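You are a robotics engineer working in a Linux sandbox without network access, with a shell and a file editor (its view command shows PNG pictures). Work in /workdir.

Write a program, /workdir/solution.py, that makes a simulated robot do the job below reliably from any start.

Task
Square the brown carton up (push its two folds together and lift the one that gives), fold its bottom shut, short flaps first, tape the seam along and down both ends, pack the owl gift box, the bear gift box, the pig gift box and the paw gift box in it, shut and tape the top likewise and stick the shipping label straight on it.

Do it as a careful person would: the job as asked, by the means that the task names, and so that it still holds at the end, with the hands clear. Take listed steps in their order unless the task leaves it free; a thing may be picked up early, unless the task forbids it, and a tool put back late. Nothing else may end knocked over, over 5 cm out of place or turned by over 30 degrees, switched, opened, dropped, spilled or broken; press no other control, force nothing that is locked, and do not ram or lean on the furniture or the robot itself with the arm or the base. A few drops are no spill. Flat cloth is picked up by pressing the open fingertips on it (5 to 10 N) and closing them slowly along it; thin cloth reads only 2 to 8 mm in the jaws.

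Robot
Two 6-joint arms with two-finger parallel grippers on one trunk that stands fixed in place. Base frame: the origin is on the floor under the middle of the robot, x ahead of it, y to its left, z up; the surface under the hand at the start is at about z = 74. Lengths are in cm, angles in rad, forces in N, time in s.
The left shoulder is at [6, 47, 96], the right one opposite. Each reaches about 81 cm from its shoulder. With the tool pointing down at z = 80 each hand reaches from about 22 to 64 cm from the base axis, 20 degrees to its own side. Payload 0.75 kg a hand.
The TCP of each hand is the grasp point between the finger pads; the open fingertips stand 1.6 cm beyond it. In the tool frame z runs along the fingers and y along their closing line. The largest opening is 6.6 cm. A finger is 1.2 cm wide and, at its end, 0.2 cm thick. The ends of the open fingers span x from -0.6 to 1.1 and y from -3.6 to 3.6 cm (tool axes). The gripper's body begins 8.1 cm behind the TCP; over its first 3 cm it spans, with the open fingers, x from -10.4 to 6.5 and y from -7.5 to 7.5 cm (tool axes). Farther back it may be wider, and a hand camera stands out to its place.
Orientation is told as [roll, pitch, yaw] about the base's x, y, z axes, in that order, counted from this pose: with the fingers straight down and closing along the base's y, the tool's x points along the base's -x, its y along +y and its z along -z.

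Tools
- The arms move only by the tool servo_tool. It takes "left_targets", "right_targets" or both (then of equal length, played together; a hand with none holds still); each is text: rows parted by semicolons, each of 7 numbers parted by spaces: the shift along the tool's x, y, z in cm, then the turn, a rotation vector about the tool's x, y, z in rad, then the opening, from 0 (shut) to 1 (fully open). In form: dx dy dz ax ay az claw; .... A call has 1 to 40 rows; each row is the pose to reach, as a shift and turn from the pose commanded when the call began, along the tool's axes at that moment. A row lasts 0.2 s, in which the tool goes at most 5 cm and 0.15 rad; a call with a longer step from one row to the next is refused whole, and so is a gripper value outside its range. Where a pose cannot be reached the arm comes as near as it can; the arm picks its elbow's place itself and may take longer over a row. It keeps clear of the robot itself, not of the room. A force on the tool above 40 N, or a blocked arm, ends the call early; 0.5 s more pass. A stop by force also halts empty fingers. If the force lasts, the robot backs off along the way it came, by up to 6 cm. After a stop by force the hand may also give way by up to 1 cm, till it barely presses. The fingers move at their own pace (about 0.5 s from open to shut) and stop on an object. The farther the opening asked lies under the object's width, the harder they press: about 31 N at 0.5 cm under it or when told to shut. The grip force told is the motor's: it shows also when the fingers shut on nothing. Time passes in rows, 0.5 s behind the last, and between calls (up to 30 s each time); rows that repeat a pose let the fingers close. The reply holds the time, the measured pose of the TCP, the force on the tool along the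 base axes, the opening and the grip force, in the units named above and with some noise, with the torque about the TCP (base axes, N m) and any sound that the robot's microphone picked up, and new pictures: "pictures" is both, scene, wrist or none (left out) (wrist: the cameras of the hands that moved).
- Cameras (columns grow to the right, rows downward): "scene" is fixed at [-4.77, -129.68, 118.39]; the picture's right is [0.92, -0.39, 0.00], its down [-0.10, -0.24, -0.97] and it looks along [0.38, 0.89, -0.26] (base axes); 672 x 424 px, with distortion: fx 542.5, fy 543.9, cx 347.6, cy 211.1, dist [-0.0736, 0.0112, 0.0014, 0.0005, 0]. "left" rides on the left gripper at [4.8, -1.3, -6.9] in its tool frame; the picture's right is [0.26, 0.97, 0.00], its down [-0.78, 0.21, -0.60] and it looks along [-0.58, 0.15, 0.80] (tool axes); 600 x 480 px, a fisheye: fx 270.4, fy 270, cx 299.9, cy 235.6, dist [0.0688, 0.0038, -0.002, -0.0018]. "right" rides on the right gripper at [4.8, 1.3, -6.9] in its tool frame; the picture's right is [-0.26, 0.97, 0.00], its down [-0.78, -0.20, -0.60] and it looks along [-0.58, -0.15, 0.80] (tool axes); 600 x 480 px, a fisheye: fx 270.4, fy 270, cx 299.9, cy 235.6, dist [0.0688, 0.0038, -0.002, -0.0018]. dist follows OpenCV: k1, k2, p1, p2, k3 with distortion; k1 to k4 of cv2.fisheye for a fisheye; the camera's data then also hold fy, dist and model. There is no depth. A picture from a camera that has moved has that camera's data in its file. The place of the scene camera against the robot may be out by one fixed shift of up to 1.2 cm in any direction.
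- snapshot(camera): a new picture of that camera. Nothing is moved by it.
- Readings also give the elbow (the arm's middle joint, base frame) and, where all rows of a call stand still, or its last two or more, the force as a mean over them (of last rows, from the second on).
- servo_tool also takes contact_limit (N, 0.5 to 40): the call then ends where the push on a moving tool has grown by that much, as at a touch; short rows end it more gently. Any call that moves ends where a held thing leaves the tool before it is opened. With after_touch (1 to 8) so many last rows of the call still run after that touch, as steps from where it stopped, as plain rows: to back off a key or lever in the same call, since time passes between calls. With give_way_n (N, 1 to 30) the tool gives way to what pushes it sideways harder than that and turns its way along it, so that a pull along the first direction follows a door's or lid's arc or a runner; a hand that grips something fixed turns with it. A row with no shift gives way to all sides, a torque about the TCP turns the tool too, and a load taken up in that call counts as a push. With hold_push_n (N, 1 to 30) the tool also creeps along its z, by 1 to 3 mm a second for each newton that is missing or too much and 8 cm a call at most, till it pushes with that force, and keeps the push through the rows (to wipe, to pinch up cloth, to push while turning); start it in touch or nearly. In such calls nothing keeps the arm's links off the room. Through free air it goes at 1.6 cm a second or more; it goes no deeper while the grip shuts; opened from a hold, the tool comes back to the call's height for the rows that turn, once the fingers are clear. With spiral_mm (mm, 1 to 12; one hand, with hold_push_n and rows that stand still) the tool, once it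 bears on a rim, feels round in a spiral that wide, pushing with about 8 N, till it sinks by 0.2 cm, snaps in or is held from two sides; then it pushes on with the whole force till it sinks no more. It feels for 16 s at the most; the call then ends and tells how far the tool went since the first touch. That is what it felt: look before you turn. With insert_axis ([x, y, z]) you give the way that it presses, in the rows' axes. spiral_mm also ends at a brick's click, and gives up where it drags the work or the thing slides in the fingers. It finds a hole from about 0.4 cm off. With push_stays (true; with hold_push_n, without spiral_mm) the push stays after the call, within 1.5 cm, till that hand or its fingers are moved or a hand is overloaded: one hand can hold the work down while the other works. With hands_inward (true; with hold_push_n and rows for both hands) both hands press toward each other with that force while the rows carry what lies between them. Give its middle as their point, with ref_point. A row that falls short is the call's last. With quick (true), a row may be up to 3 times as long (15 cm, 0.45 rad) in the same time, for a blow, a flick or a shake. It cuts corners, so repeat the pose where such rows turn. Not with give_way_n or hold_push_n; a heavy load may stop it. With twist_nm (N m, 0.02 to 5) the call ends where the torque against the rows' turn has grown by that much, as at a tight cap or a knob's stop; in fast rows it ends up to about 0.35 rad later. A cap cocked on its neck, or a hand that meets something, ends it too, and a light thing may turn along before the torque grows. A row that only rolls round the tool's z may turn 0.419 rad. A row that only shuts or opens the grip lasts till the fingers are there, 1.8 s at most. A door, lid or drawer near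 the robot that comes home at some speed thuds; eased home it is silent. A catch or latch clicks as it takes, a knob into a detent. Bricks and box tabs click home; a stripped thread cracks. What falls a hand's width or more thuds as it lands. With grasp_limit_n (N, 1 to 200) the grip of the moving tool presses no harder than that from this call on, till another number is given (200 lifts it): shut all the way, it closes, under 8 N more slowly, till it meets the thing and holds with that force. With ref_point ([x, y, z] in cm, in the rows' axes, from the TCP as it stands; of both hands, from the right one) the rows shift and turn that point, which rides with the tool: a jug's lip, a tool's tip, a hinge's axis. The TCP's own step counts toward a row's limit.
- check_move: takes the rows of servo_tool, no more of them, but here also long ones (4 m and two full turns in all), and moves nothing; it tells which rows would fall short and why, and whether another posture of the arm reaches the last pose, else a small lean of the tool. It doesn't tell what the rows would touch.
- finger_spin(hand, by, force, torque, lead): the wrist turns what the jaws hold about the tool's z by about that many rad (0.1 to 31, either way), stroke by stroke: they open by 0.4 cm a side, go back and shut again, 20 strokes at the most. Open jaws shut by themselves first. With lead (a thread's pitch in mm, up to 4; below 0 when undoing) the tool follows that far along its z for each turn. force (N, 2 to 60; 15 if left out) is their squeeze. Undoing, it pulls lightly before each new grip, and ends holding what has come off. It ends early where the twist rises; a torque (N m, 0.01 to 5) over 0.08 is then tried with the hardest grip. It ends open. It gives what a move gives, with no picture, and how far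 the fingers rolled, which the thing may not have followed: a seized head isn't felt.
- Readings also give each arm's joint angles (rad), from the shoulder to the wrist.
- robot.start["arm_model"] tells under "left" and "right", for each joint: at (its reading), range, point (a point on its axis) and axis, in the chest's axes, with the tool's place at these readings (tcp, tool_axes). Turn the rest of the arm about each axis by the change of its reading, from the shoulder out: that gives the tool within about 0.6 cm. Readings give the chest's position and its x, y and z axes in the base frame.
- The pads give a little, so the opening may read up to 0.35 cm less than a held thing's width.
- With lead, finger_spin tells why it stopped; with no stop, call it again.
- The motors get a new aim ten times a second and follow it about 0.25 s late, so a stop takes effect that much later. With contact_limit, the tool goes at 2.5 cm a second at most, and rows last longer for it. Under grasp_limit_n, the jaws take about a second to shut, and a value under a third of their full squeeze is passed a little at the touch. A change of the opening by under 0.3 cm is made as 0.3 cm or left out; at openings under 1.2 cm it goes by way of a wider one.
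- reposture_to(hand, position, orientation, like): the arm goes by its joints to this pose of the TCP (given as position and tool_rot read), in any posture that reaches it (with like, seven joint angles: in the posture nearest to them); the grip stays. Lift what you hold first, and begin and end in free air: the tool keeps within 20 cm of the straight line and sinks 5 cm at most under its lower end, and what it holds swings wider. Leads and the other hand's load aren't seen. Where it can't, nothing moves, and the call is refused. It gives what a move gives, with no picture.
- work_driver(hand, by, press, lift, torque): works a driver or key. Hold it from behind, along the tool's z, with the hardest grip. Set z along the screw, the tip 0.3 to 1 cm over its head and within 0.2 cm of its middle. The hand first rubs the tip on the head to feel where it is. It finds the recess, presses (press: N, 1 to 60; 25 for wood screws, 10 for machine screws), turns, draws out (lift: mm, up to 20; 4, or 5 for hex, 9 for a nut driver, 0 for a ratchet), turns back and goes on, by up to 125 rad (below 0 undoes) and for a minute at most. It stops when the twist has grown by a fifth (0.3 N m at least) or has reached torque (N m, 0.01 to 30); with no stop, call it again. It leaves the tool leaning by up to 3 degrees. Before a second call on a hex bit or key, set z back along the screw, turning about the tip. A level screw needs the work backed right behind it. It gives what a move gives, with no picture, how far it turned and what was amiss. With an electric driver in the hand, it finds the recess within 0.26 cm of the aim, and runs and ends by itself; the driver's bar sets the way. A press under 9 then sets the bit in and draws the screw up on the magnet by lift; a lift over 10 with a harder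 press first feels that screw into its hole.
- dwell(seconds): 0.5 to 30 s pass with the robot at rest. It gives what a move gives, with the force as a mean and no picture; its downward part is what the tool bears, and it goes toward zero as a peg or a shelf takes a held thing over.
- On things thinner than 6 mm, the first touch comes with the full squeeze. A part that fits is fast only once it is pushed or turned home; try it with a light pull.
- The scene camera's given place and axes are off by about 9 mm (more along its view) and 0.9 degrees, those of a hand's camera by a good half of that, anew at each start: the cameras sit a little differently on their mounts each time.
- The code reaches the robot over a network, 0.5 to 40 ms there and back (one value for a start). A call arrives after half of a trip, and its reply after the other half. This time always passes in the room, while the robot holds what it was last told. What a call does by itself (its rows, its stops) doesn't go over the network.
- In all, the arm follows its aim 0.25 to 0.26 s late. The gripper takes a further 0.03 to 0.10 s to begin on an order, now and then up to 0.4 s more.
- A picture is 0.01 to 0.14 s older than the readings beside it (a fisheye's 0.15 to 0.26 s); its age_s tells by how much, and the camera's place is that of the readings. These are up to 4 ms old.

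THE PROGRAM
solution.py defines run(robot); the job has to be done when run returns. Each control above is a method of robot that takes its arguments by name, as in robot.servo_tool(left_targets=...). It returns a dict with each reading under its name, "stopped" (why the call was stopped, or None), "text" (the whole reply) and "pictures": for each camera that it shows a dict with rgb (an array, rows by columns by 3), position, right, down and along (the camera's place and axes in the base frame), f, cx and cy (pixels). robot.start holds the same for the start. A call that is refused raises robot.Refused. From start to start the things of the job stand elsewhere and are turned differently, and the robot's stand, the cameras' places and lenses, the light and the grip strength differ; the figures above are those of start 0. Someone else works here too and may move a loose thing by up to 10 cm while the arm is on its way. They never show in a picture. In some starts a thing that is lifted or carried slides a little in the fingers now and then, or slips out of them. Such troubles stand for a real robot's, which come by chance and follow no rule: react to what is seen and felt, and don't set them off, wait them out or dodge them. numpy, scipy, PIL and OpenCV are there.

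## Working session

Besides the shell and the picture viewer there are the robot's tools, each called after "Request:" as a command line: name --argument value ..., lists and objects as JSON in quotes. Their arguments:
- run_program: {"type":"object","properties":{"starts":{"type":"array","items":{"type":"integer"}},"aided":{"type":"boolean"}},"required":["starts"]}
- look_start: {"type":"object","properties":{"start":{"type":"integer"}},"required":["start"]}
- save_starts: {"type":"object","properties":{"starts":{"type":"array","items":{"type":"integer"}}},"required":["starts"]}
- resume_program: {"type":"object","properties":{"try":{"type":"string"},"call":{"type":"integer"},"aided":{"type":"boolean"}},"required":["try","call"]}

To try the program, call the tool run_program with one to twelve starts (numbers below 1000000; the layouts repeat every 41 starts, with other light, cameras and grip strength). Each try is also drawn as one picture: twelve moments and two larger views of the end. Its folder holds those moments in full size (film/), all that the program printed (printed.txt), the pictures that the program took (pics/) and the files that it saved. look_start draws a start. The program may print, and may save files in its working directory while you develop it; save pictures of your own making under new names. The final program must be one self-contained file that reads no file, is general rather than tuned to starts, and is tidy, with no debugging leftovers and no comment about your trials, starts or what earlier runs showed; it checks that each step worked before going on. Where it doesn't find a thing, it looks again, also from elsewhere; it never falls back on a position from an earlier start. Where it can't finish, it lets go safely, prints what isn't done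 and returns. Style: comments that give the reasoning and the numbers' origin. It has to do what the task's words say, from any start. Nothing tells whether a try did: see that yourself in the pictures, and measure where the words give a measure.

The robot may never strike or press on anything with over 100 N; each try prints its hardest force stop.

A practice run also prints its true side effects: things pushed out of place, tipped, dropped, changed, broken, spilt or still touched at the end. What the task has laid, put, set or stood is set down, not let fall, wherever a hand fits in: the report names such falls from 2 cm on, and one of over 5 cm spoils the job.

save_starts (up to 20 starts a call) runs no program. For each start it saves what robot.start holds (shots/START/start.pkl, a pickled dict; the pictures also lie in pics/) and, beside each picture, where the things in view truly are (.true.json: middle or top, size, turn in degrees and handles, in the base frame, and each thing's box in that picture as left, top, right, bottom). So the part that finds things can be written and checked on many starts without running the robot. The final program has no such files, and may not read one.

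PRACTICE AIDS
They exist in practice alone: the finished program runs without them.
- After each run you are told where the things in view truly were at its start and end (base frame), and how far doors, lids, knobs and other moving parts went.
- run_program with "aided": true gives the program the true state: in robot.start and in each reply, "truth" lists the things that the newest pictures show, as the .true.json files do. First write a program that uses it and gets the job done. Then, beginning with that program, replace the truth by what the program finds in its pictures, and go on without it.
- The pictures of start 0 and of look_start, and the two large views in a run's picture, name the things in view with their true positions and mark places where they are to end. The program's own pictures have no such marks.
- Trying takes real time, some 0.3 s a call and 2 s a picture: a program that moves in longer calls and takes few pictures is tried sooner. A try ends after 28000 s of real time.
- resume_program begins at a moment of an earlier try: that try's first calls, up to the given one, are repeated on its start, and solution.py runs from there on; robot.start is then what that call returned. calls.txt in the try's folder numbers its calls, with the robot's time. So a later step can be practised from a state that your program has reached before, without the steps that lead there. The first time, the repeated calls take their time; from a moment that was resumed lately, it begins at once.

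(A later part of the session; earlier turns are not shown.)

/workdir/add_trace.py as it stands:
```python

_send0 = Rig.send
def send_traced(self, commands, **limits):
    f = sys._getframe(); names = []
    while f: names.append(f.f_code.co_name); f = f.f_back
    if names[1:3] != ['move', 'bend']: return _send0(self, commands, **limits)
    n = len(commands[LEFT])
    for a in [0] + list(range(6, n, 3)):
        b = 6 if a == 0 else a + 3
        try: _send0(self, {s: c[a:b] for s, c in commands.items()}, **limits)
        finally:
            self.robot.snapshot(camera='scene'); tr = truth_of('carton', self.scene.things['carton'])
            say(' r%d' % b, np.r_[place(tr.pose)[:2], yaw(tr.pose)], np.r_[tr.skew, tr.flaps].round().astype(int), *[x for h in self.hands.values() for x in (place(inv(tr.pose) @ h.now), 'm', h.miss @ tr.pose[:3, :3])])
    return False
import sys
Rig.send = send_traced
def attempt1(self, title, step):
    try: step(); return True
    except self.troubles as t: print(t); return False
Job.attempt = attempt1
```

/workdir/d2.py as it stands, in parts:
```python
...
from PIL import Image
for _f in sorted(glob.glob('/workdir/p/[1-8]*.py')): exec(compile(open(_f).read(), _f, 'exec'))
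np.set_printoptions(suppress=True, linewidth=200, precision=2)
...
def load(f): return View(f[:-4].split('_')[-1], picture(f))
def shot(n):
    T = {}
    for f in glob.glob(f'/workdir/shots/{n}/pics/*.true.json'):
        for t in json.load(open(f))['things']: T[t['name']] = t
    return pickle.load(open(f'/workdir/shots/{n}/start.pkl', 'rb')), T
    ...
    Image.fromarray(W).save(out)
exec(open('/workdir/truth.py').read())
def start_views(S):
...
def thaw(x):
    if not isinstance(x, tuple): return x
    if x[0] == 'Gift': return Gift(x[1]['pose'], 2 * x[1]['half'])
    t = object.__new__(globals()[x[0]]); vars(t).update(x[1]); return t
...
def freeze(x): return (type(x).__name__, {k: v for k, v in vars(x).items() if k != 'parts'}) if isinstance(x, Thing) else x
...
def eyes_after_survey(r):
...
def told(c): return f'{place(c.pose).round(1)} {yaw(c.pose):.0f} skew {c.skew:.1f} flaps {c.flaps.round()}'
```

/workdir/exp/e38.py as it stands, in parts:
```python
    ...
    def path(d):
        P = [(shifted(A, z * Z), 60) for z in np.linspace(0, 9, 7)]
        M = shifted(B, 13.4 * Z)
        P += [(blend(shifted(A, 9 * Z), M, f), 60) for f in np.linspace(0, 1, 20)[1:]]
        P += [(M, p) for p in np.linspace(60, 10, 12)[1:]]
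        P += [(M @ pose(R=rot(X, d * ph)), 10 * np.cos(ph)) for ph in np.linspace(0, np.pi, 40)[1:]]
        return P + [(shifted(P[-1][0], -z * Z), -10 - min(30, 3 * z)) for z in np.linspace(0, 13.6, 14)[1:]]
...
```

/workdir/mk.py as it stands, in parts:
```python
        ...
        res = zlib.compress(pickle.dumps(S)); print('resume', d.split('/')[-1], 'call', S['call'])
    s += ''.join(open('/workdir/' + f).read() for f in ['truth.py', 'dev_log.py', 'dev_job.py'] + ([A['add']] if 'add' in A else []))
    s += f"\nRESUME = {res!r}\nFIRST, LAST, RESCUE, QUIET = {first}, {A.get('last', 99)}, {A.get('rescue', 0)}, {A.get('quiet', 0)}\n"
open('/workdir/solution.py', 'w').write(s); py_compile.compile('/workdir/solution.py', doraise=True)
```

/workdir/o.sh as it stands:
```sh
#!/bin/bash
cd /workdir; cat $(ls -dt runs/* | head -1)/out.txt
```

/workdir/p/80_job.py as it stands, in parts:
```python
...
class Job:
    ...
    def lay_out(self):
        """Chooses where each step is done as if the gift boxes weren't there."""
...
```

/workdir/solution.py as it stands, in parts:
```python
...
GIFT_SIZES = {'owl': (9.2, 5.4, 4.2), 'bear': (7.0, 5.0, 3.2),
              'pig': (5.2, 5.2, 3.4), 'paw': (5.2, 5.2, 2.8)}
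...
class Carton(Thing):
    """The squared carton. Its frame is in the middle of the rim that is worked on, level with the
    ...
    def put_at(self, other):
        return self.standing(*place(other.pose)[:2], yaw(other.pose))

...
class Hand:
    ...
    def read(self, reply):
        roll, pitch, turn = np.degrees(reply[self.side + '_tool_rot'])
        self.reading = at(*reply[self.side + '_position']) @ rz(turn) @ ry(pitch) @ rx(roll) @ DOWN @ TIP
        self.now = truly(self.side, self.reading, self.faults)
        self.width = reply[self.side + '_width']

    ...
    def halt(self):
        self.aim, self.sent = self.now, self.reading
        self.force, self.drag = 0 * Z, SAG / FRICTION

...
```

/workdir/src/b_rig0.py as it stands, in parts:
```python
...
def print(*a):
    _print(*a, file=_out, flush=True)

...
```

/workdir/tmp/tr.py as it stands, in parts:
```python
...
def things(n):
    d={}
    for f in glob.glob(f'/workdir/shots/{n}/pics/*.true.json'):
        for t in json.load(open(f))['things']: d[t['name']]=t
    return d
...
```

```bash
cd /workdir && cat tmp/seq.py tmp/v3.py; sed -n 171,190p d2.py; cat tmp/r5.py | head -30
```

```text
import sys, glob, os
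d = glob.glob(f'/workdir/runs/{sys.argv[1]}_start{sys.argv[2]}')[0]; t0, t1 = map(float, sys.argv[3:5])
P = sorted((os.path.basename(f)[:-4] for f in glob.glob(d + '/pics/*.png')), key=lambda n: int(n.split('_')[0]))[3:]
last = 0
for line in open(d + '/calls.txt'):
    n, t, _, k = line.split()[:4]; t = float(t)
    s = P.pop(0).replace('_left', 'l').replace('_right', 'r').replace('_scene', 's') if k == 'snapshot' else f'[{n}]w{t - last:.0f}' if k == 'dwell' and t - last > 1.5 else '' if k == 'dwell' else '.'
    if t0 <= t <= t1 and s: print(s, end='' if s == '.' else ' ')
    last = t
print()
import sys
exec(open('/workdir/d2.py').read())
fs = []
for a in sys.argv[3:]:
    r, s, ns = a.split(':')
    fs += [glob.glob(f'{rdir((int(r), int(s)))}/pics/{int(n):03d}_*.png')[0] for n in ns.split(',')]
sheet(fs, int(sys.argv[1]), int(sys.argv[2]))
def eyes_after_survey(r):
    f = f'/workdir/tmp/eyes{r[0]}_{r[1]}.pkl'
    if not os.path.exists(f):
        E = replay_survey(r)
        pickle.dump((E.mounts, E.casts, {s: h.faults for s, h in E.rig.hands.items()}, {k: freeze(v) for k, v in E.scene.things.items()}, E.scene.edge, E.scene.bare), open(f, 'wb'))
    S = shot(0)[0]; rig = Rig(SimpleNamespace(start=S), Scene()); E = Eyes(rig)
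    mount = {s: inv(rig.hands[s].reading) @ View(s, S['pictures'][s]).pose for s in SIDES}
    E.mounts, E.casts, faults, things, E.scene.edge, E.scene.bare = pickle.load(open(f, 'rb'))
    E.scene.things.update({k: thaw(v) for k, v in things.items()})
    for s in SIDES: rig.hands[s].faults = faults[s]
    rig.wait = lambda s: 0
    def put(s, pose): h = rig.hands[s]; h.reading = pose; h.now = h.aim = truly(s, pose, h.faults)
    def at_pics(*ns, claw=1.0):
        fs = [glob.glob(f'{rdir(r)}/pics/{n:03d}_*.png')[0] for n in ns]; F = {f[:-4].split('_')[-1]: f for f in fs}
        for s in SIDES: put(s, load(F[s]).pose @ inv(mount[s]) if s in F else REST[s]); rig.hands[s].claw = claw
        rig.robot.snapshot = lambda camera: {'pictures': {camera: picture(F[camera])}}
        return list(F)
    E.at_pics = at_pics
    return E
def told(c): return f'{place(c.pose).round(1)} {yaw(c.pose):.0f} skew {c.skew:.1f} flaps {c.flaps.round()}'
exec(open('/workdir/d2.py').read())
C = lambda x, y, a, s, *f, fl=False: Carton(None, f, fl, s).standing(x, y, a)
cases = [((108, 101), (244, 245), C(37.3, -14.8, 114, 5, 0, 0, -29, -20)), ((108, 101), (284, 285), C(35.8, -10.8, 141, 1, 90, 94, -25, -21)),
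 ((108, 101), (306, 307), C(40.8, -6.3, 140, -2, 90, 92, 50, -88)), ((108, 75), (330, 331), C(38.5, -8.7, 122, 1.5, 90, 93, 18, -12)), ((108, 75), (364, 365), C(36.8, -8.8, 126, -2, 90, 93, 50, -7)),
 ((108, 111), (304, 305), C(40.8, -11.5, 139, 7, 29, 33, -27, -17)), ((106, 68), (276, 277), C(42.9, -6.6, 156, 3.7, 19, 20, -26, -21)), ((108, 101), (294, 295, 296), C(35.9, -10.8, 141, 1, 92, 93, -26, -19))]
def f(a):
    r, ns, c = a
    E = eyes_after_survey(r); T = E.scene.things; out = f'{r} {ns} {c.flaps}: '
    for g in GIFT_SIZES: del T[g]
    t = time.time()
    for guess in (c, c.with_flaps(LONG, 53), c.with_flaps(LONG, -45), c.with_flaps(SHORT, 90 * (c.flaps[0] < 45)), c.with_flaps(LONG, 53).but(pose=at(3, -3) @ c.pose @ rz(15))):
        T['carton'] = guess; ok = E.glance('carton', *E.at_pics(*ns, claw=len(ns) < 3)); n = T['carton']
        out += f" {'' if ok else 'MISS'}{apart(n.pose, c.pose)[0]:.1f}{(n.flaps - c.flaps).round().astype(int).tolist()}"
    return out + f' {(time.time() - t) / 5:.1f}s'
print(*pmap(f, cases), sep='\n')
```

```bash
cd /workdir && python3 tmp/seq.py 116 139 500 900; echo; python3 tmp/seq.py 116 117 500 760; echo; python3 tmp/seq.py 116 152 1330 1640;  echo; python3 tmp/seq.py 116 113 1230 1400
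```

```text
.250l 251s ..255r 256s .......265l 266s ..270l 271r 272s .[244]w2 ....280l 281s .284l 285s ..289r 290s .......299l 300s ..304r 305s .......314l 315s ..319l 320r 321s .[293]w26 ...329l 330s ...335l 336r 337s .[308]w26 ...345l 346s .349l 350s ..354r 355s .......364l 365s ..369l 370r 371s .[341]w2 ....379l 380s .383l 384s .387l 388s 

.[225]w2 ....262l 263s .266l 267s ..271r 272s .......281l 282s ..286l 287r 288s ..[260]w20 ...297l 298s ..302r 303s .306r 307s ....313l 314s ...319l 320s [289]w2 322r 323s .326r 327s ..............344r 345s .....352r 353s 354r 

.584l 586l 587s .590l 592l 593s ...598l .601l 602s ..606r 607s .......616l 617s ..621l 622r 623s .[586]w26 ...630l 631s .634l 635s ..639l 640r 641s ..[605]w21 ...649l 650s [612]w6 .654l 655s ..659r 660s .......669l 670s ..674l 675r 676s ..[640]w21 ....685l 686s [648]w6 .690l 691s ..695r 696s ......

.589r 590s .......599l 600s ..604l 605r 606s ..[576]w21 ...614l 615s ..619r 620s .623r 624s ....630l 631s ...636l 637s 639r 640s .643r 644s ........
```

```bash
cd /workdir && python3 tmp/seq.py 116 139 380 505; python3 tmp/seq.py 116 117 400 505; python3 tmp/seq.py 116 113 1150 1235; python3 tmp/v3.py 4 450 116:139:265,270,271,272,280,281,319,321,329,345,369,371
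```

```text
.....213l 214s ...219l 220r 221s .[194]w10 ...229l 230s ...235l 236r 237s ......246l 247s 
[192]w10 ...227l 228s ..232l 233r 234s .[206]w26 ...242l 243s .246l 247s ...252l 253r 254s 
[522]w26 ...560l 561s .564l 565s ..569l 570r 571s ..[541]w2 ....580l 581s .584l 585s ..589r 590s 
```

View /workdir/tmp/a.png

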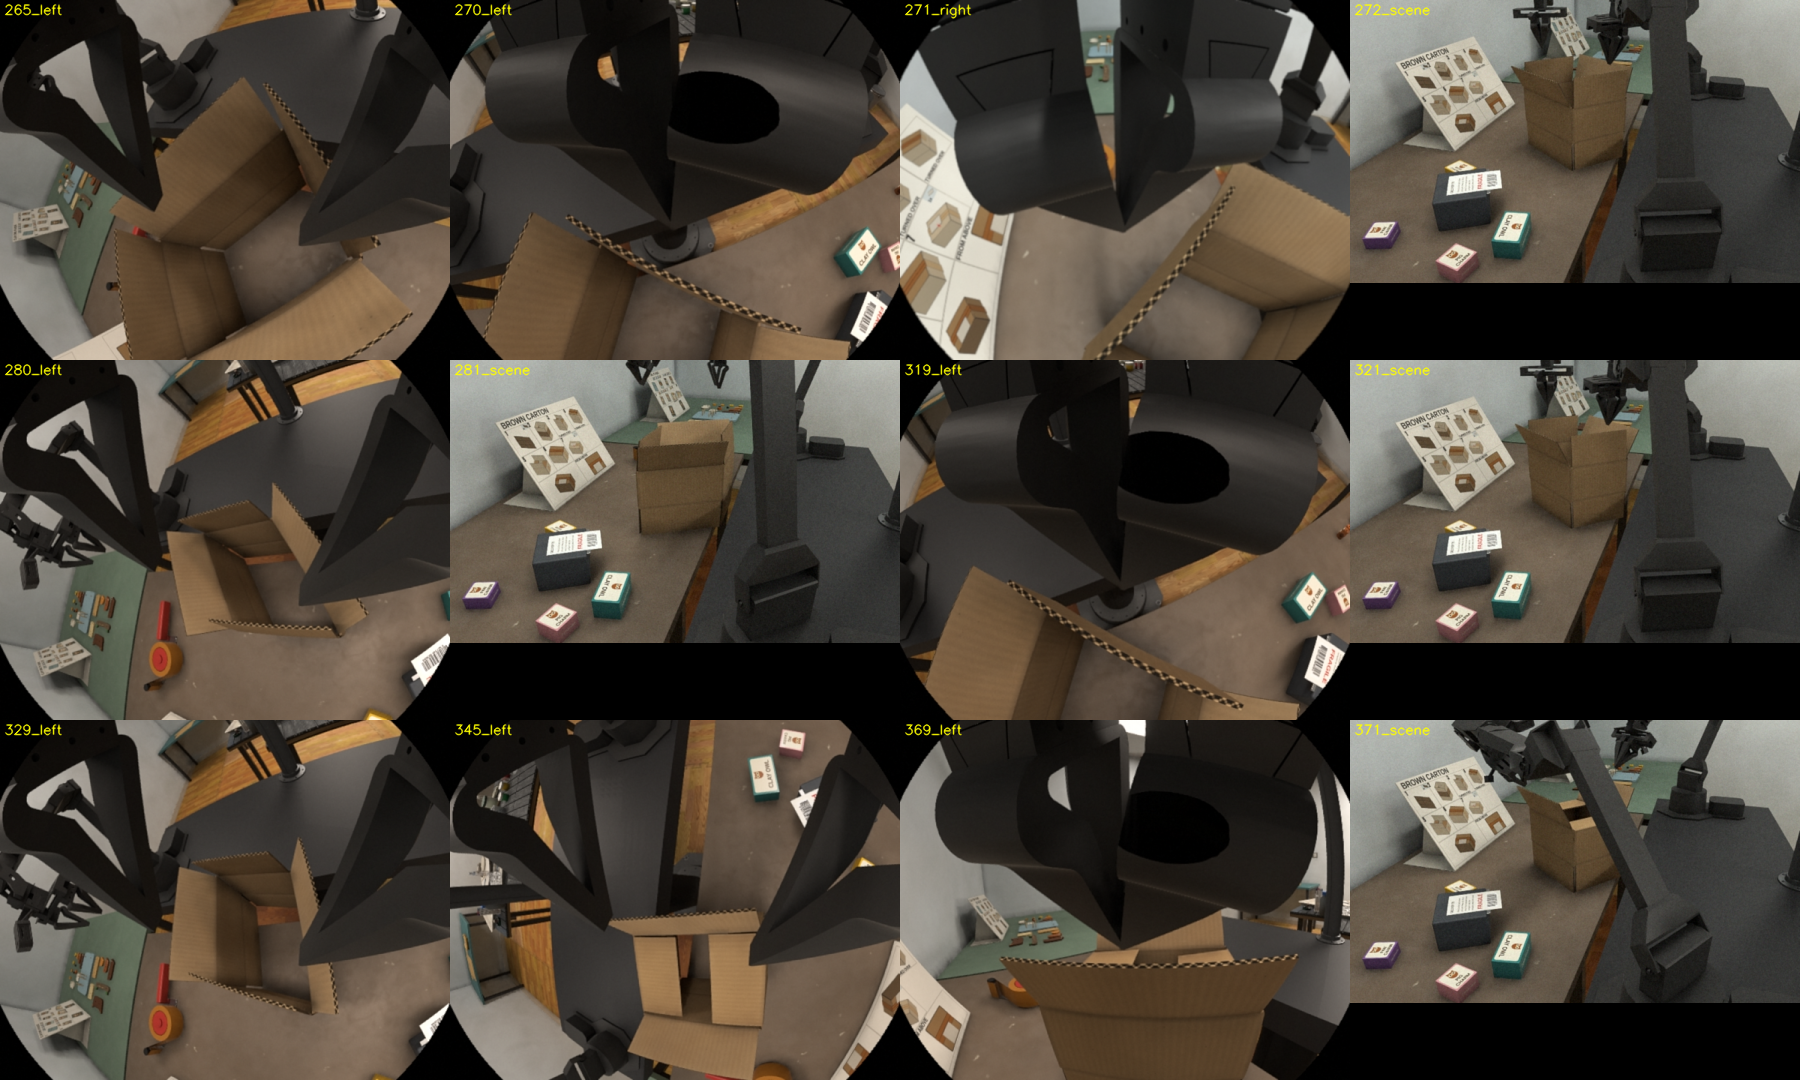

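```bash
cd /workdir && sed -n '/^def flap_way/,/^def plan_slide/p' p_bak15/70_plans.py; sed -n '/    def bend/,/    def splay/p' p_bak15/80_job.py
cat > mkf.py <<'EOF'
"""mkf.py RUN START CALL STEP LAST 'carton expr' [add]: dev build that resumes a final run"""
exec(open('/workdir/d2.py').read())
import zlib, py_compile
r, n, call, first, last = map(int, sys.argv[1:6]); E = eyes_after_survey((r, n)); f = f'/workdir/tmp/job{r}_{n}.pkl'
job = Job(SimpleNamespace(Refused=KeyError, start=shot(0)[0])); job.things.update(E.scene.things); job.scene.edge, job.scene.bare = E.scene.edge, E.scene.bare
if not os.path.exists(f):
    job.eyes.survey = lambda: 0; job.lay_out(); pickle.dump({k: freeze(getattr(job, k)) for k in ('folding', 'taping', 'packing', 'packer', 'needed')}, open(f, 'wb'))
J = pickle.load(open(f, 'rb')); folding, taping, packing = (thaw(J[k]) for k in ('folding', 'taping', 'packing')); T = job.things
for g in GIFT_SIZES: del T[g]
C = lambda spot, *f, fl=False: Carton(None, f, fl).put_at(spot)
T['carton'] = eval(sys.argv[6]); print('folding', told(folding), 'taping', told(taping), 'packing', told(packing))
S = dict(call=call, t=0, things={k: freeze(v) for k, v in T.items()}, map=(job.scene.edge, job.scene.bare), eyes=(E.mounts, E.casts), job=J, hands={s: dict(faults=h.faults) for s, h in E.rig.hands.items()})
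s = ''.join(open(f).read() for f in sorted(glob.glob('/workdir/p/[1-8]*.py')) + ['truth.py', 'dev_log.py', 'dev_job.py'] + sys.argv[7:])
s += f"""
RESUME = {zlib.compress(pickle.dumps(S))!r}
FIRST, LAST, RESCUE, QUIET = {first}, {last}, 0, 0
_restore = restore
def restore(job, S):
    _restore(job, S)
    for h in job.rig.hands.values(): h.read(job.rig.robot.start); h.halt()
"""
open('/workdir/solution.py', 'w').write(s); py_compile.compile('/workdir/solution.py', doraise=True)
EOF
sed -n '196,212p' runs/116_start139/calls.txt | tr '\n' ';'; export OMP_NUM_THREADS=1 OPENBLAS_NUM_THREADS=1; time python3 mkf.py 116 139 202 5 6 'C(folding,0,0,-25,-25)' add_trace.py; python3 tmp/v3.py 4 400 116:139:213,221,229,230,235,237,246,247
```

```text
def flap_way(flap, other, angle):
    """A fingertip's way from above and beside a flap round its crease, in the crease's frame. It
    goes nearer to the crease as the flap turns in, not to run off it.

    If the two flaps stand unlike, pushing both would shove the carton aside. Then the one that is
    further in goes first, and pins the carton down for the other."""
    if angle < 0:
        stages = np.linspace(max(flap, other), angle, 4)
    elif min(flap, other) > 45 or abs(flap - other) < 15:
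        stages = np.linspace(min(flap, other, 50), angle, 4)
    else:
        stages = (min(flap, 50), 90, 90, angle) if flap > other else (flap, flap, 90, angle)
    angles = np.interp(np.linspace(0, 3, 10), range(4), stages)
    radii = np.interp(angles * np.sign(angle), (-45, 0, 45, 90, 130), (7, 6.3, 6.3, 5.3, 4.8))
    ends = vec(FLAP, radii[0]) * sin(angles[0])
    beside = ends.min() - 2.7 if angle > 0 else ends.max() + 2.9
    above = max(FLAP * cos(flap) + 3, FLAP * cos(other) + 3, 7)
    return at(np.r_[beside, beside, radii * sin(angles)], 0,
              np.r_[above, radii[0] * cos(angles[0]), radii * cos(angles)])


def plan_bend(scene, carton, pair, angle):
    """Both hands at once push opposite flaps, so that the light carton stays where it is."""
    # Past 90 degrees a finger that leans more would bear on the rim.
    lean = 10 if angle < 0 else 42 if angle <= 90 else 0
    o = options(lean=lean + vec(0, -12, 8), tilt=(0, -15, 15, -28, 28, -40, 40), roll=ALL_ROUND, y=(0, -2, 2))
    cost = ((o.lean - lean) / 15) ** 2 + (o.tilt / 35) ** 2 + (o.roll % 90) / 200 + (o.y / 2) ** 2
    hands = at(0, o.y) @ pointing(0, o.lean, o.roll, o.tilt)
    panels = [block for i, block in enumerate(carton.blocks()) if i not in pair]
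    blocks = scene.blocks('carton') + worked_on(panels, 3)
    creases = carton.pose @ carton.but(skew=0).creases  # a flap that is led askew may catch on the rim
    leftness = norm(place(creases) - SHOULDER[RIGHT]) - norm(place(creases) - SHOULDER[LEFT])
    pair = sorted(pair, key=lambda flap: -leftness[flap])
    return best_pair(*(
        scene.ranked(side, creases[flaps[0]] @ flap_way(*carton.flaps[flaps], angle) @ hands, 0,
                     blocks, o, cost, enough=1.5, count=50)
        for side, flaps in zip(SIDES, (pair, pair[::-1]))))


def plan_slide(scene, carton, goal, side=RIGHT, beside=NOTHING):
    def bend(self, pair, angle, seconds, rest):
        """Holds a pair of flaps at an angle until their creases have set, to come to `rest`."""
        plans = self.approach('carton', lambda carton: plan_bend(self.scene, carton, pair, angle), 0, 0)
        ways = {}
        for plan in plans:
            steps = np.diff(place(plan.path), axis=0)
            pushes = np.clip(1.35 * np.arange(-1, len(steps) - 1), 0, 4) / np.maximum(norm(steps), 0.1)
            ways[plan.side] = list(map(Push, plan.path[1:], steps * pushes[:, None]))
        self.unsure = pair
        self.rig.move(ways, 5)
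        expect(all(norm(hand.miss) < 2 for hand in self.rig.hands.values()), 'a flap is jammed')
        self.rig.wait(seconds)
        self.rig.glide({plan.side: plan.path[::-1] for plan in plans})
        before, self.carton = self.carton, self.carton.with_flaps(pair, rest)
        missed = [before, *(before.with_flaps([flap], rest) for flap in pair)] if angle > 0 else []
        self.eyes.find('carton', LEFT, or_else=missed)
        self.unsure = ()
        return self.carton.flaps[list(pair)].mean()

    def splay(self, pair, rest):
196 448.5 s servo_tool;197 450.5 s servo_tool;198 451.5 s dwell;199 451.5 s snapshot;200 451.6 s snapshot;201 461.6 s servo_tool;202 462.9 s servo_tool;203 466.9 s servo_tool;204 467.9 s dwell;205 467.9 s snapshot;206 468.0 s snapshot;207 468.1 s snapshot;208 475.7 s servo_tool;209 476.4 s dwell;210 480.6 s servo_tool;211 484.3 s servo_tool;212 488.1 s servo_tool;folding [ 36.  -10.   92.1] 143 skew 0.0 flaps [0. 0. 0. 0.] taping [ 36.  -10.   92.1] 143 skew 0.0 flaps [0. 0. 0. 0.] packing [32.   8.  84.3] 95 skew 0.0 flaps [-20. -20. -45. -45.]
real	2m2.985s
user	2m2.157s
sys	0m0.594s
```

View /workdir/tmp/a.png

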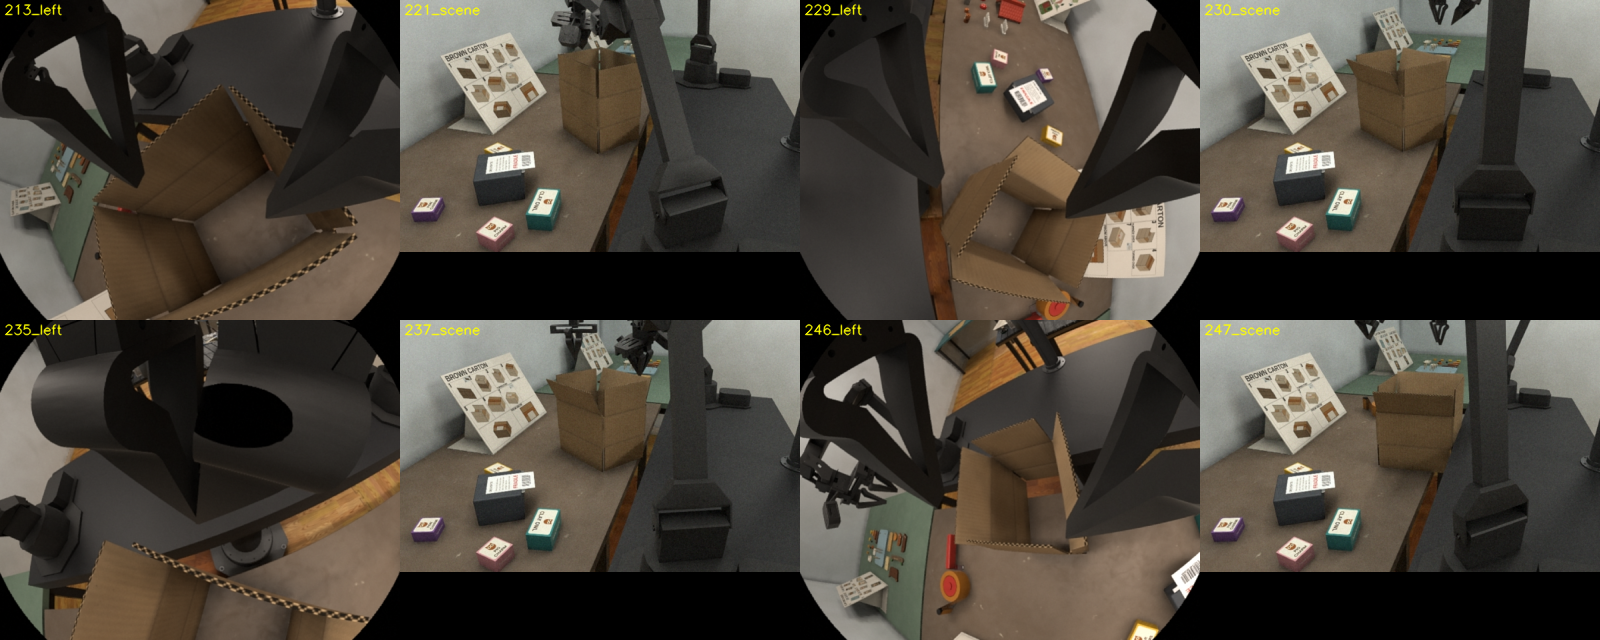

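Request:
resume_program --try "116_start139" --call 200 --aided true

```text
start 139: the program ran to its end; ended at 523 s after 44 calls; force stops 0; side effects: none; picture: runs/117_start139/film.png
truly, at the start (base frame, cm): brown carton middle [40.6, -7.4, 74.2], turned -103.0 degrees; owl gift box middle [35.8, 28.1, 76.1], turned -113.0 degrees; brown carton inside top [36.3, -6.4, 82.3], turned -103.0 degrees; bear gift box middle [26.8, 28.5, 75.6], turned -78.0 degrees; pig gift box middle [41.0, 12.7, 75.7], turned -110.0 degrees; paw gift box middle [31.7, 13.2, 75.4], turned -90.0 degrees; shipping label middle [48.9, 24.8, 81.5], turned -59.0 degrees; brown carton front bottom flap middle [31.7, -5.4, 74.2], turned to 0.0 degrees (shut 90.0, open 0.0); brown carton left bottom flap middle [32.8, -2.5, 74.8], turned to 0.0 degrees (shut 90.0, open 0.0); brown carton back bottom flap middle [28.1, -20.9, 75.1], turned to 0.0 degrees (shut 90.0, open 0.0); brown carton left wall middle [41.3, -4.5, 74.8], turned to 2.0 degrees (shut 90.0, open 0.0); brown carton back wall middle [37.0, -23.0, 75.1], turned to 178.0 degrees (shut 90.0, open 0.0); label feeder middle [51.1, 26.2, 77.7], turned -59.0 degrees; brown carton left top flap middle [49.8, -6.5, 74.8], turned to 0.0 degrees (shut 90.0, open 0.0); brown carton front top flap middle [49.5, -9.5, 74.2], turned to 0.0 degrees (shut 90.0, open 0.0); brown carton back top flap middle [45.9, -25.1, 75.1], turned to 0.0 degrees (shut 90.0, open 0.0)
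truly, at the end (base frame, cm): brown carton middle [30.8, -4.1, 87.1], turned -168.0 degrees; owl gift box middle [36.5, 32.4, 76.1], turned 101.0 degrees; brown carton inside top [32.4, -12.1, 91.6], turned -168.0 degrees; bear gift box middle [60.5, 14.0, 75.6], turned 161.0 degrees; pig gift box middle [42.9, 42.1, 75.7], turned -100.0 degrees; paw gift box middle [62.6, 39.9, 75.4], turned -70.0 degrees; shipping label middle [48.9, 24.8, 81.5], turned -59.0 degrees; brown carton back bottom flap middle [29.7, -21.8, 96.0], turned to -21.2 degrees (shut 90.0, open 0.0); brown carton back wall middle [29.4, -20.4, 87.1], turned to 106.8 degrees (shut 90.0, open 0.0); brown carton right bottom flap middle [19.1, -14.4, 95.9], turned to -0.2 degrees (shut 90.0, open 0.0); brown carton left bottom flap middle [40.5, -10.0, 95.9], turned to 7.2 degrees (shut 90.0, open 0.0); brown carton right wall middle [19.1, -14.4, 87.1], turned to 73.2 degrees (shut 90.0, open 0.0); brown carton back top flap middle [29.4, -20.3, 78.0], turned to 0.7 degrees (shut 90.0, open 0.0); brown carton left wall middle [41.0, -10.0, 87.1], turned to 73.2 degrees (shut 90.0, open 0.0); brown carton front bottom flap middle [30.4, -2.1, 95.8], turned to -29.3 degrees (shut 90.0, open 0.0); label feeder middle [51.1, 26.2, 77.7], turned -59.0 degrees
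truly, parts that move: brown carton front bottom flap turns from 90 (shut) to 0 (open) degrees: 0 at the start, -49.2 to 0 on the way, -29.3 at the end; brown carton left bottom flap turns from 90 (shut) to 0 (open) degrees: 0 at the start, 0 to 19.8 on the way, 7.2 at the end; brown carton back bottom flap turns from 90 (shut) to 0 (open) degrees: 0 at the start, -47.4 to 0 on the way, -21.2 at the end; brown carton left wall turns from 90 (shut) to 0 (open) degrees: 2 at the start, 2 to 135 on the way, 73.2 at the end; brown carton back wall turns from 90 (shut) to 0 (open) degrees: 178 at the start, 45 to 178 on the way, 106.8 at the end; brown carton left top flap turns from 90 (shut) to 0 (open) degrees: 0 at the start, -2.4 to 0 on the way, -1.2 at the end; brown carton front top flap turns from 90 (shut) to 0 (open) degrees: 0 at the start, -0.4 to 5.5 on the way, 1.2 at the end; brown carton back top flap turns from 90 (shut) to 0 (open) degrees: 0 at the start, 0 to 3.3 on the way, 0.7 at the end
a flap is jammed
Not done: fold the short bottom flaps; fold the long bottom flaps
```

```bash
cd /workdir && ./o.sh | cut -c1-200
```

```text
  452 == 5 fold the short bottom flaps
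  455 #0 see carton ls 0.99 err [-0.6 -0.3  0.1  0.4] [ 0 -1  0 -1 -3] true [ 36.5  -9.9  92.1 149.3] [ -7   0   0 -26 -17]
  465 #1 see carton rs 0.90 err [-0.6 -0.2 -0.1  0.4] [ 0  0 -2  0  0] true [ 36.5  -9.9  92.1 149.3] [ -7   0   0 -26 -17]
  470   width 0.24 miss [-0.1 -0.2 -0.2]
  482 #2 see carton ls 0.93 err [-0.6 -0.3  0.1 -0. ] [ 0  0 -1 -2  4] true [ 36.6 -10.4  92.1 146.9] [-11   0   0 -26 -17]
  498 #3 see carton lrs 0.90 err [-0.5 -0.3  0.1 -0.2] [ 1  0 -2 -2 -3] true [ 36.6 -10.4  92.1 146.9] [-11   0   0 -26 -17]
  498    bend/l 0.2 finger-0x16x18@18 lean=8 tilt=-15 roll=-180
  498    bend/r -0.1 finger-0x16x18@18 lean=0 tilt=0 roll=135
  501  r6 [ 36.6 -10.4 146.9] [-11   0   0 -26 -17] [13.3  2.4  5.9] m [ 4.6 -0.  10.1] [-12.6   2.3   5.3] m [-4.5 -0.3  9.6]
  502  r9 [ 34.2 -13.4 166. ] [-28   7   9 -26 -17] [ 9.2 -4.5  5.8] m [ 1.8 -0.4 10.1] [-10.3   2.2   5.5] m [-1.9  0.6  9.8]
  503  r12 [  34.7  -13.  -180. ] [-51   8  19 -26 -16] [ 5.6 -4.7  4.6] m [-1.2  0.6  8.8] [-6.2  3.1  4.4] m [ 1.  -0.9  8.6]
  504  r15 [  34.4  -11.6 -170.9] [-58   4  12 -30 -18] [ 3.2 -3.3  2.8] m [-2.6  1.5  7. ] [-4.7  4.6  2.8] m [ 1.8 -1.9  7. ]
  506  r18 [  34.4  -11.3 -169.6] [-58   4  20 -44 -26] [ 2.9 -3.2 -0.1] m [-2.9  1.5  4.2] [-4.5  4.6  0.8] m [ 1.9 -2.3  5. ]
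  507  r21 [  34.3  -11.4 -170.4] [-57   2  18 -48 -47] [ 2.9 -3.3 -0.2] m [-2.8  1.4  4. ] [-5.7  5.5 -1.6] m [ 0.8 -1.3  2.7]
  508  r24 [  34.   -11.2 -170.7] [-52   2  11 -49 -41] [ 3.4 -3.7 -0.3] m [-2.3  0.8  3.9] [-7.   6.9 -4.3] m [-0.3  0.   0.5]
  509  r27 [  34.1  -11.2 -171.2] [-51   2   9 -49 -46] [ 3.5 -3.9 -0.3] m [-2.3  0.6  3.9] [-7.2  7.2 -4.9] m [-0.5  0.4 -0.1]
  509 TROUBLE a flap is jammed < fold_short:2421 bend:2404
  522 real 486 s, 27 calls, 18 pictures
```

```bash
cd /workdir && python3 tmp/v3.py 4 400 116:117:252,253,262,263 116:152:639,640,649,650 116:113:569,570,580,581; grep -n "" runs/116_start117/calls.txt | sed -n '212,226p' | cut -d: -f2 | tr '\n' ';'; echo;  sed -n '593,606p' runs/116_start152/calls.txt | tr '\n' ';'
```

```text
212 480.0 s snapshot;213 482.3 s servo_tool;214 483.3 s dwell;215 483.3 s snapshot;216 483.3 s snapshot;217 492.9 s servo_tool;218 494.0 s servo_tool;219 496.3 s servo_tool;220 497.3 s dwell;221 497.3 s snapshot;222 497.4 s snapshot;223 497.4 s snapshot;224 507.2 s servo_tool;225 509.2 s dwell;226 512.7 s servo_tool;
593 1442.4 s servo_tool;594 1443.4 s dwell;595 1443.5 s snapshot;596 1443.5 s snapshot;597 1448.8 s servo_tool;598 1452.5 s servo_tool;599 1453.5 s dwell;600 1453.6 s snapshot;601 1453.7 s snapshot;602 1453.7 s snapshot;603 1463.2 s servo_tool;604 1465.9 s servo_tool;605 1486.5 s dwell;606 1494.4 s servo_tool;
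```

View /workdir/tmp/a.png

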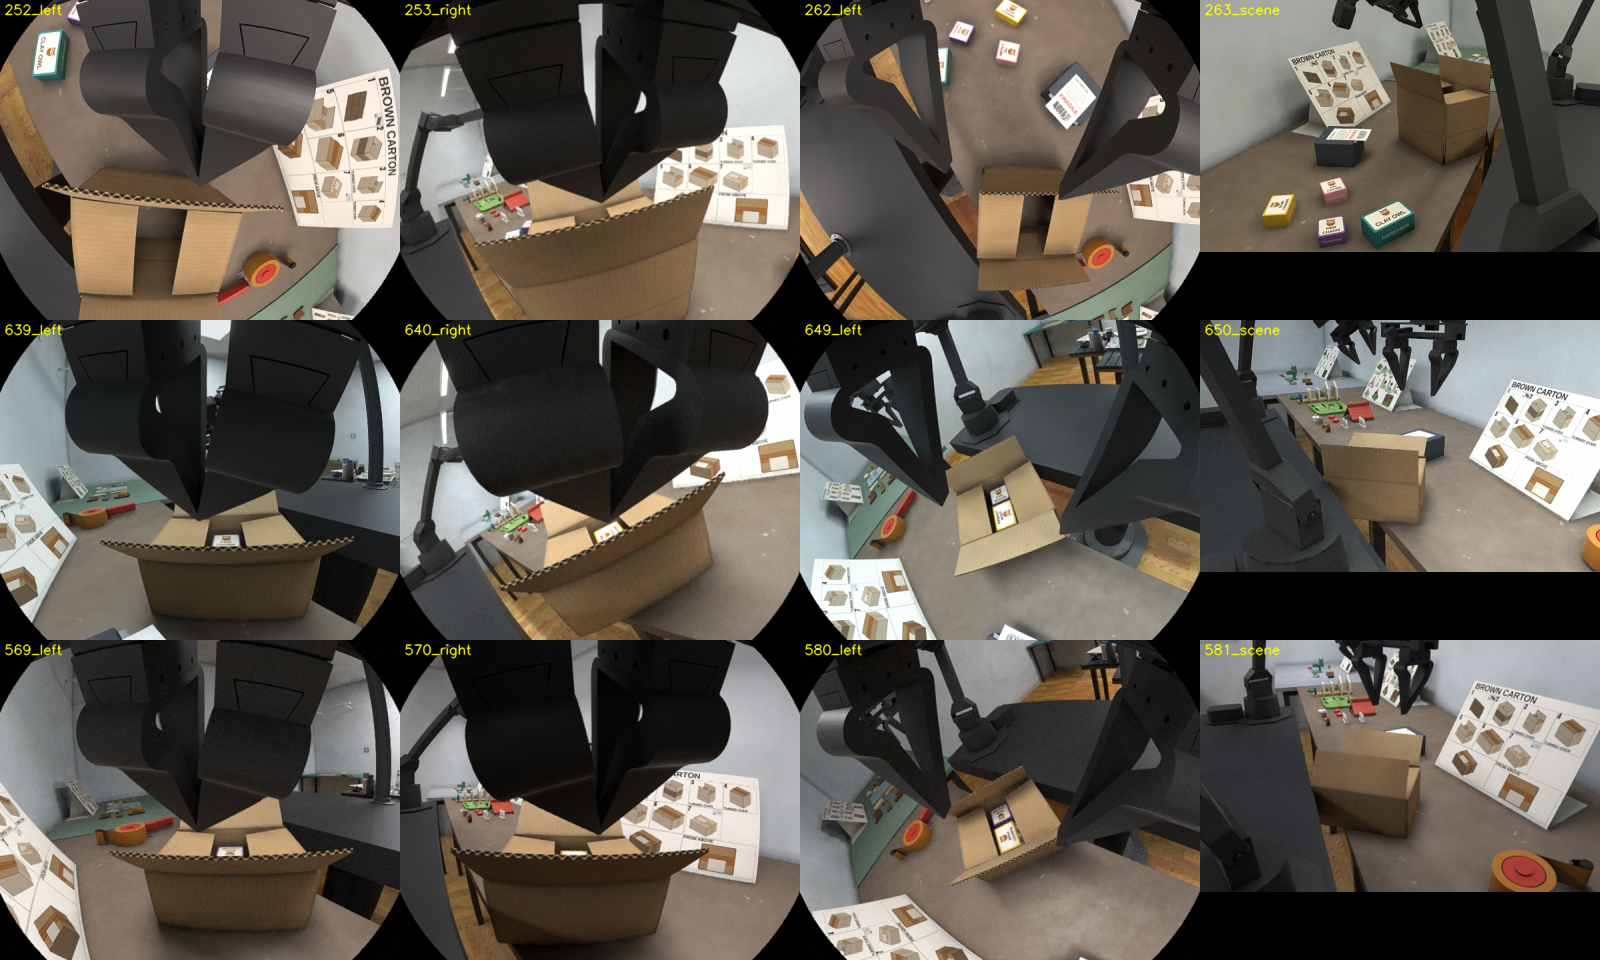

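```bash
cd /workdir && export OMP_NUM_THREADS=1 OPENBLAS_NUM_THREADS=1; (cp mkf.py tmp/mkf2.py; sed -i 's#/workdir/solution.py#/workdir/tmp/sol2.py#g' tmp/mkf2.py; python3 tmp/mkf2.py 116 152 596 15 15 'C(taping,95,95,-45,-45,fl=True)' add_trace.py) & cd /workdir; OMP_NUM_THREADS=1 OPENBLAS_NUM_THREADS=1 python3 mkf.py 116 117 216 6 6 'C(taping,91,91,-25,-20)' add_trace.py; wait
```

```text
folding [ 36.  -10.   92.1] 143 skew 0.0 flaps [0. 0. 0. 0.] taping [ 36.  -10.   92.1] 143 skew 0.0 flaps [0. 0. 0. 0.] packing [36.   8.  84.3] 95 skew 0.0 flaps [-20. -20. -45. -45.]
folding [ 36.  -10.   92.1] 143 skew 0.0 flaps [0. 0. 0. 0.] taping [ 36.  -10.   92.1] 143 skew 0.0 flaps [0. 0. 0. 0.] packing [34.   6.  84.3] 95 skew 0.0 flaps [-20. -20. -45. -45.]
```

Request:
resume_program --try "116_start117" --call 216 --aided true

```text
start 117: the program ran to its end; ended at 554 s after 51 calls; force stops 0; side effects: none; picture: runs/118_start117/film.png
truly, at the start (base frame, cm): brown carton middle [40.6, -16.8, 74.2], turned -107.0 degrees; owl gift box middle [45.9, 8.0, 76.1], turned -102.0 degrees; brown carton inside top [36.3, -15.5, 82.3], turned -107.0 degrees; bear gift box middle [34.1, 23.6, 75.6], turned -51.0 degrees; pig gift box middle [51.1, 23.2, 75.7], turned -128.0 degrees; paw gift box middle [33.7, 9.6, 75.4], turned -150.0 degrees; shipping label middle [58.4, 5.1, 81.5], turned -71.0 degrees; brown carton left bottom flap middle [33.1, -11.3, 74.8], turned to 0.0 degrees (shut 90.0, open 0.0); brown carton front bottom flap middle [31.8, -14.1, 74.2], turned to 0.0 degrees (shut 90.0, open 0.0); brown carton left wall middle [41.5, -13.9, 74.8], turned to 2.0 degrees (shut 90.0, open 0.0); brown carton back bottom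 flap middle [27.1, -29.4, 75.1], turned to 0.0 degrees (shut 90.0, open 0.0); brown carton back wall middle [35.9, -32.1, 75.1], turned to 178.0 degrees (shut 90.0, open 0.0); brown carton right bottom flap middle [26.6, -32.4, 74.5], turned to -0.0 degrees (shut 90.0, open 0.0); brown carton left top flap middle [49.8, -16.5, 74.8], turned to 0.0 degrees (shut 90.0, open 0.0); brown carton front top flap middle [49.3, -19.5, 74.2], turned to 0.0 degrees (shut 90.0, open 0.0); brown carton back top flap middle [44.6, -34.8, 75.1], turned to 0.0 degrees (shut 90.0, open 0.0)
truly, at the end (base frame, cm): brown carton middle [41.0, -4.0, 87.1], turned 141.0 degrees; owl gift box middle [33.8, 28.1, 76.1], turned -119.0 degrees; brown carton inside top [35.9, -10.4, 91.6], turned 141.0 degrees; bear gift box middle [57.6, 33.8, 75.6], turned -60.0 degrees; pig gift box middle [51.1, 23.2, 75.7], turned -128.0 degrees; paw gift box middle [43.3, 34.0, 75.4], turned -140.0 degrees; shipping label middle [58.4, 5.1, 81.5], turned -71.0 degrees; brown carton back bottom flap middle [32.8, -14.2, 94.6], turned to 53.8 degrees (shut 90.0, open 0.0); brown carton back wall middle [30.8, -16.8, 87.1], turned to 90.1 degrees (shut 90.0, open 0.0); brown carton left bottom flap middle [41.4, -14.8, 91.6], turned to 92.5 degrees (shut 90.0, open 0.0); little owl middle [31.5, 51.0, 75.9], turned -90.0 degrees; brown carton front bottom flap middle [38.9, -6.6, 94.6], turned to 53.7 degrees (shut 90.0, open 0.0); brown carton right bottom flap middle [30.3, -6.0, 91.7], turned to 92.4 degrees (shut 90.0, open 0.0); brown carton back top flap middle [30.8, -16.7, 78.0], turned to 1.9 degrees (shut 90.0, open 0.0); picket fence middle [39.5, 52.5, 75.9], turned -90.0 degrees; red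 tape gun middle [48.6, -47.5, 76.9], turned -5.0 degrees
truly, parts that move: brown carton left bottom flap turns from 90 (shut) to 0 (open) degrees: 0 at the start, 0 to 151.8 on the way, 92.5 at the end; brown carton front bottom flap turns from 90 (shut) to 0 (open) degrees: 0 at the start, -46.5 to 90.9 on the way, 53.7 at the end; brown carton left wall turns from 90 (shut) to 0 (open) degrees: 2 at the start, 2 to 135 on the way, 90 at the end; brown carton back bottom flap turns from 90 (shut) to 0 (open) degrees: 0 at the start, -35.9 to 91 on the way, 53.8 at the end; brown carton back wall turns from 90 (shut) to 0 (open) degrees: 178 at the start, 45 to 178 on the way, 90.1 at the end; brown carton right bottom flap turns from 90 (shut) to 0 (open) degrees: -0 at the start, -0 to 152.3 on the way, 92.4 at the end; brown carton left top flap turns from 90 (shut) to 0 (open) degrees: 0 at the start, 0 to 0 on the way, 0 at the end; brown carton front top flap turns from 90 (shut) to 0 (open) degrees: 0 at the start, 0 to 2.6 on the way, 1.4 at the end
Done.
```

```bash
cd /workdir && ./o.sh | cut -c1-200 | sed 's/ m \[[^]]*\]//g'; cp tmp/sol2.py solution.py
```

```text
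  483 == 6 fold the long bottom flaps
  485 #0 see carton ls 1.11 err [ 0.2  0.1  0.  -0.1] [ 0 -2  1 -1  0] true [ 36.1 -10.3  92.1 141.2] [  0  92  92 -25 -19]
  495 #1 BAD carton lrs 0.96 err [ 0.3  0.2 -0.  -0. ] [  0  -2   0 -12   1] true [ 36.1 -10.3  92.1 141.2] [  0  92  92 -25 -19]
  498  r6 [ 36.1 -10.3 141.2] [  0  92  92 -25 -19] [ -0.2 -13.8   5.9] [-0.1 12.6  6. ]
  499  r9 [ 36.3 -10.1 141.2] [  0  92  92 -23 -16] [ -0.2 -11.3   5.9] [-0.1 10.4  5.6]
  501  r12 [ 36.4 -10.  141. ] [  0  92  92 -16 -10] [ -0.3 -10.1   4.4] [-0.2  9.7  5.9]
  502  r15 [ 36.5  -9.8 140.8] [  0  92  92 -14  -4] [-0.5 -9.5  3.1] [-0.3  9.2  5.6]
  503  r18 [ 36.  -10.2 141.3] [  0  92  92 -14  14] [-0.3 -9.2  1.8] [-0.3  7.1  6.1]
  504  r21 [ 36.  -10.2 141.3] [  0  92  92 -14  34] [-0.3 -9.2  1.8] [-0.4  4.9  5.3]
  506  r24 [ 36.  -10.3 141.3] [  0  92  92 -14  58] [-0.2 -9.2  1.8] [-0.4  3.1  3.6]
  507  r27 [ 35.6 -10.7 141.5] [  0  92  92 -17  84] [-0.2 -9.3  1.6] [-0.4  2.1  1.2]
  508  r30 [ 35.8 -10.5 141.3] [  0  92  92 -18  90] [-0.5 -9.5  2.2] [-0.4  2.1  0.7]
  509  r33 [ 35.8 -10.6 141.5] [ 0 93 93  0 90] [-0.8 -8.7  5. ] [-0.4  2.1  0.6]
  510  r36 [ 35.8 -10.6 141.5] [ 0 96 96 21 91] [-0.7 -6.5  5.9] [-0.4  2.1  0.6]
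  511  r39 [ 35.8 -10.6 141.5] [ 0 96 97 43 91] [-0.7 -4.7  4.5] [-0.4  2.1  0.6]
  512  r42 [ 35.8 -10.5 141.8] [ 0 97 97 72 91] [-0.5 -3.3  2.1] [-0.4  2.2  0.6]
  513  r45 [ 35.8 -10.5 141.8] [ 0 97 97 91 91] [-0.3 -3.   0.4] [-0.4  2.2  0.6]
  514  r48 [ 35.8 -10.5 141.8] [  0 100 100  91  91] [-0.3 -3.   0.4] [-0.4  2.2  0.6]
  516  r51 [ 35.8 -10.5 141.8] [  0 100 100  91  91] [-0.3 -3.   0.4] [-0.4  2.2  0.6]
  536    held [ 35.7 -10.6  92.1 141.4] [  0 101 101  91  91]
  550 #2 see carton ls 1.06 err [0.3 0.3 0.2 0.1] [ 0 -2  3  0  0] true [ 35.8 -10.4  92.1 140.9] [ 0 92 92 54 54]
  554 real 548 s, 27 calls, 25 pictures
```

Request:
resume_program --try "116_start152" --call 596 --aided true

```text
start 152: the program ran to its end; ended at 1492 s after 44 calls; force stops 0; side effects: none; picture: runs/119_start152/film.png
truly, at the start (base frame, cm): owl gift box middle [45.0, 12.1, 76.1], turned 97.0 degrees; brown carton inside top [46.3, -18.4, 82.3], turned -91.0 degrees; bear gift box middle [33.8, 18.9, 75.6], turned 46.0 degrees; pig gift box middle [44.3, -0.7, 75.7], turned -83.0 degrees; paw gift box middle [35.7, -1.1, 75.4], turned -113.0 degrees; shipping label middle [55.1, 4.2, 81.5], turned -76.0 degrees; brown carton left bottom flap middle [42.1, -15.3, 74.8], turned to 0.0 degrees (shut 90.0, open 0.0); brown carton front bottom flap middle [41.6, -18.3, 74.2], turned to 0.0 degrees (shut 90.0, open 0.0); brown carton left wall middle [50.8, -15.4, 74.8], turned to 2.0 degrees (shut 90.0, open 0.0); brown carton back bottom flap middle [41.4, -34.3, 75.1], turned to 0.0 degrees (shut 90.0, open 0.0); label feeder middle [57.6, 4.8, 77.7], turned -76.0 degrees; brown carton right bottom flap middle [41.8, -37.3, 74.5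], turned to -0.0 degrees (shut 90.0, open 0.0); brown carton back wall middle [50.5, -34.4, 75.1], turned to 178.0 degrees (shut 90.0, open 0.0); brown carton left top flap middle [59.5, -15.6, 74.8], turned to 0.0 degrees (shut 90.0, open 0.0); brown carton right wall middle [50.5, -37.5, 74.5], turned to 2.0 degrees (shut 90.0, open 0.0); brown carton front top flap middle [59.9, -18.6, 74.2], turned to 0.0 degrees (shut 90.0, open 0.0)
truly, at the end (base frame, cm): brown carton middle [26.5, -23.1, 79.2], turned 134.0 degrees; bear gift box middle [34.0, -14.9, 80.1], turned 44.0 degrees; paw gift box middle [28.8, -20.5, 79.2], turned 139.0 degrees; shipping label middle [55.1, 4.2, 81.5], turned -76.0 degrees; brown carton front top flap middle [28.4, -21.2, 87.4], turned to 40.8 degrees (shut 90.0, open 0.0); brown carton left top flap middle [37.0, -22.3, 83.5], turned to 95.4 degrees (shut 90.0, open 0.0); brown carton left wall middle [40.0, -25.1, 79.2], turned to 87.6 degrees (shut 90.0, open 0.0); little owl middle [36.5, 46.0, 75.9], turned -90.0 degrees; brown carton right top flap middle [27.3, -11.9, 83.5], turned to 96.1 degrees (shut 90.0, open 0.0); picket fence middle [44.5, 47.5, 75.9], turned -90.0 degrees; brown carton back top flap middle [39.9, -9.0, 87.0], turned to -48.5 degrees (shut 90.0, open 0.0); picket fence middle [52.0, 46.0, 75.9], turned -90.0 degrees; brown carton back wall middle [37.8, -11.2, 79.2], turned to 92.4 degrees (shut 90.0, open 0.0); brown carton right wall middle [24.3, -9.1, 79.2], turned to 87.6 degrees (shut 90.0, open 0.0); cottage roof middle [56.0, 60.5, 78.3], turned -90.0 degrees
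truly, parts that move: brown carton left bottom flap turns from 90 (shut) to 0 (open) degrees: 0 at the start, 0 to 149.4 on the way, 89.8 at the end; brown carton front bottom flap turns from 90 (shut) to 0 (open) degrees: 0 at the start, -57.7 to 90.3 on the way, 90 at the end; brown carton left wall turns from 90 (shut) to 0 (open) degrees: 2 at the start, 2 to 135 on the way, 87.6 at the end; brown carton back bottom flap turns from 90 (shut) to 0 (open) degrees: 0 at the start, -29.6 to 90.3 on the way, 90 at the end; brown carton right bottom flap turns from 90 (shut) to 0 (open) degrees: -0 at the start, -0 to 148.6 on the way, 89.8 at the end; brown carton back wall turns from 90 (shut) to 0 (open) degrees: 178 at the start, 45 to 178 on the way, 92.4 at the end; brown carton left top flap turns from 90 (shut) to 0 (open) degrees: 0 at the start, -44.4 to 154.5 on the way, 95.4 at the end; brown carton right wall turns from 90 (shut) to 0 (open) degrees: 2 at the start, 2 to 135 on the way, 87.6 at the end
a flap is jammed
Not done: fold the long top flaps
```

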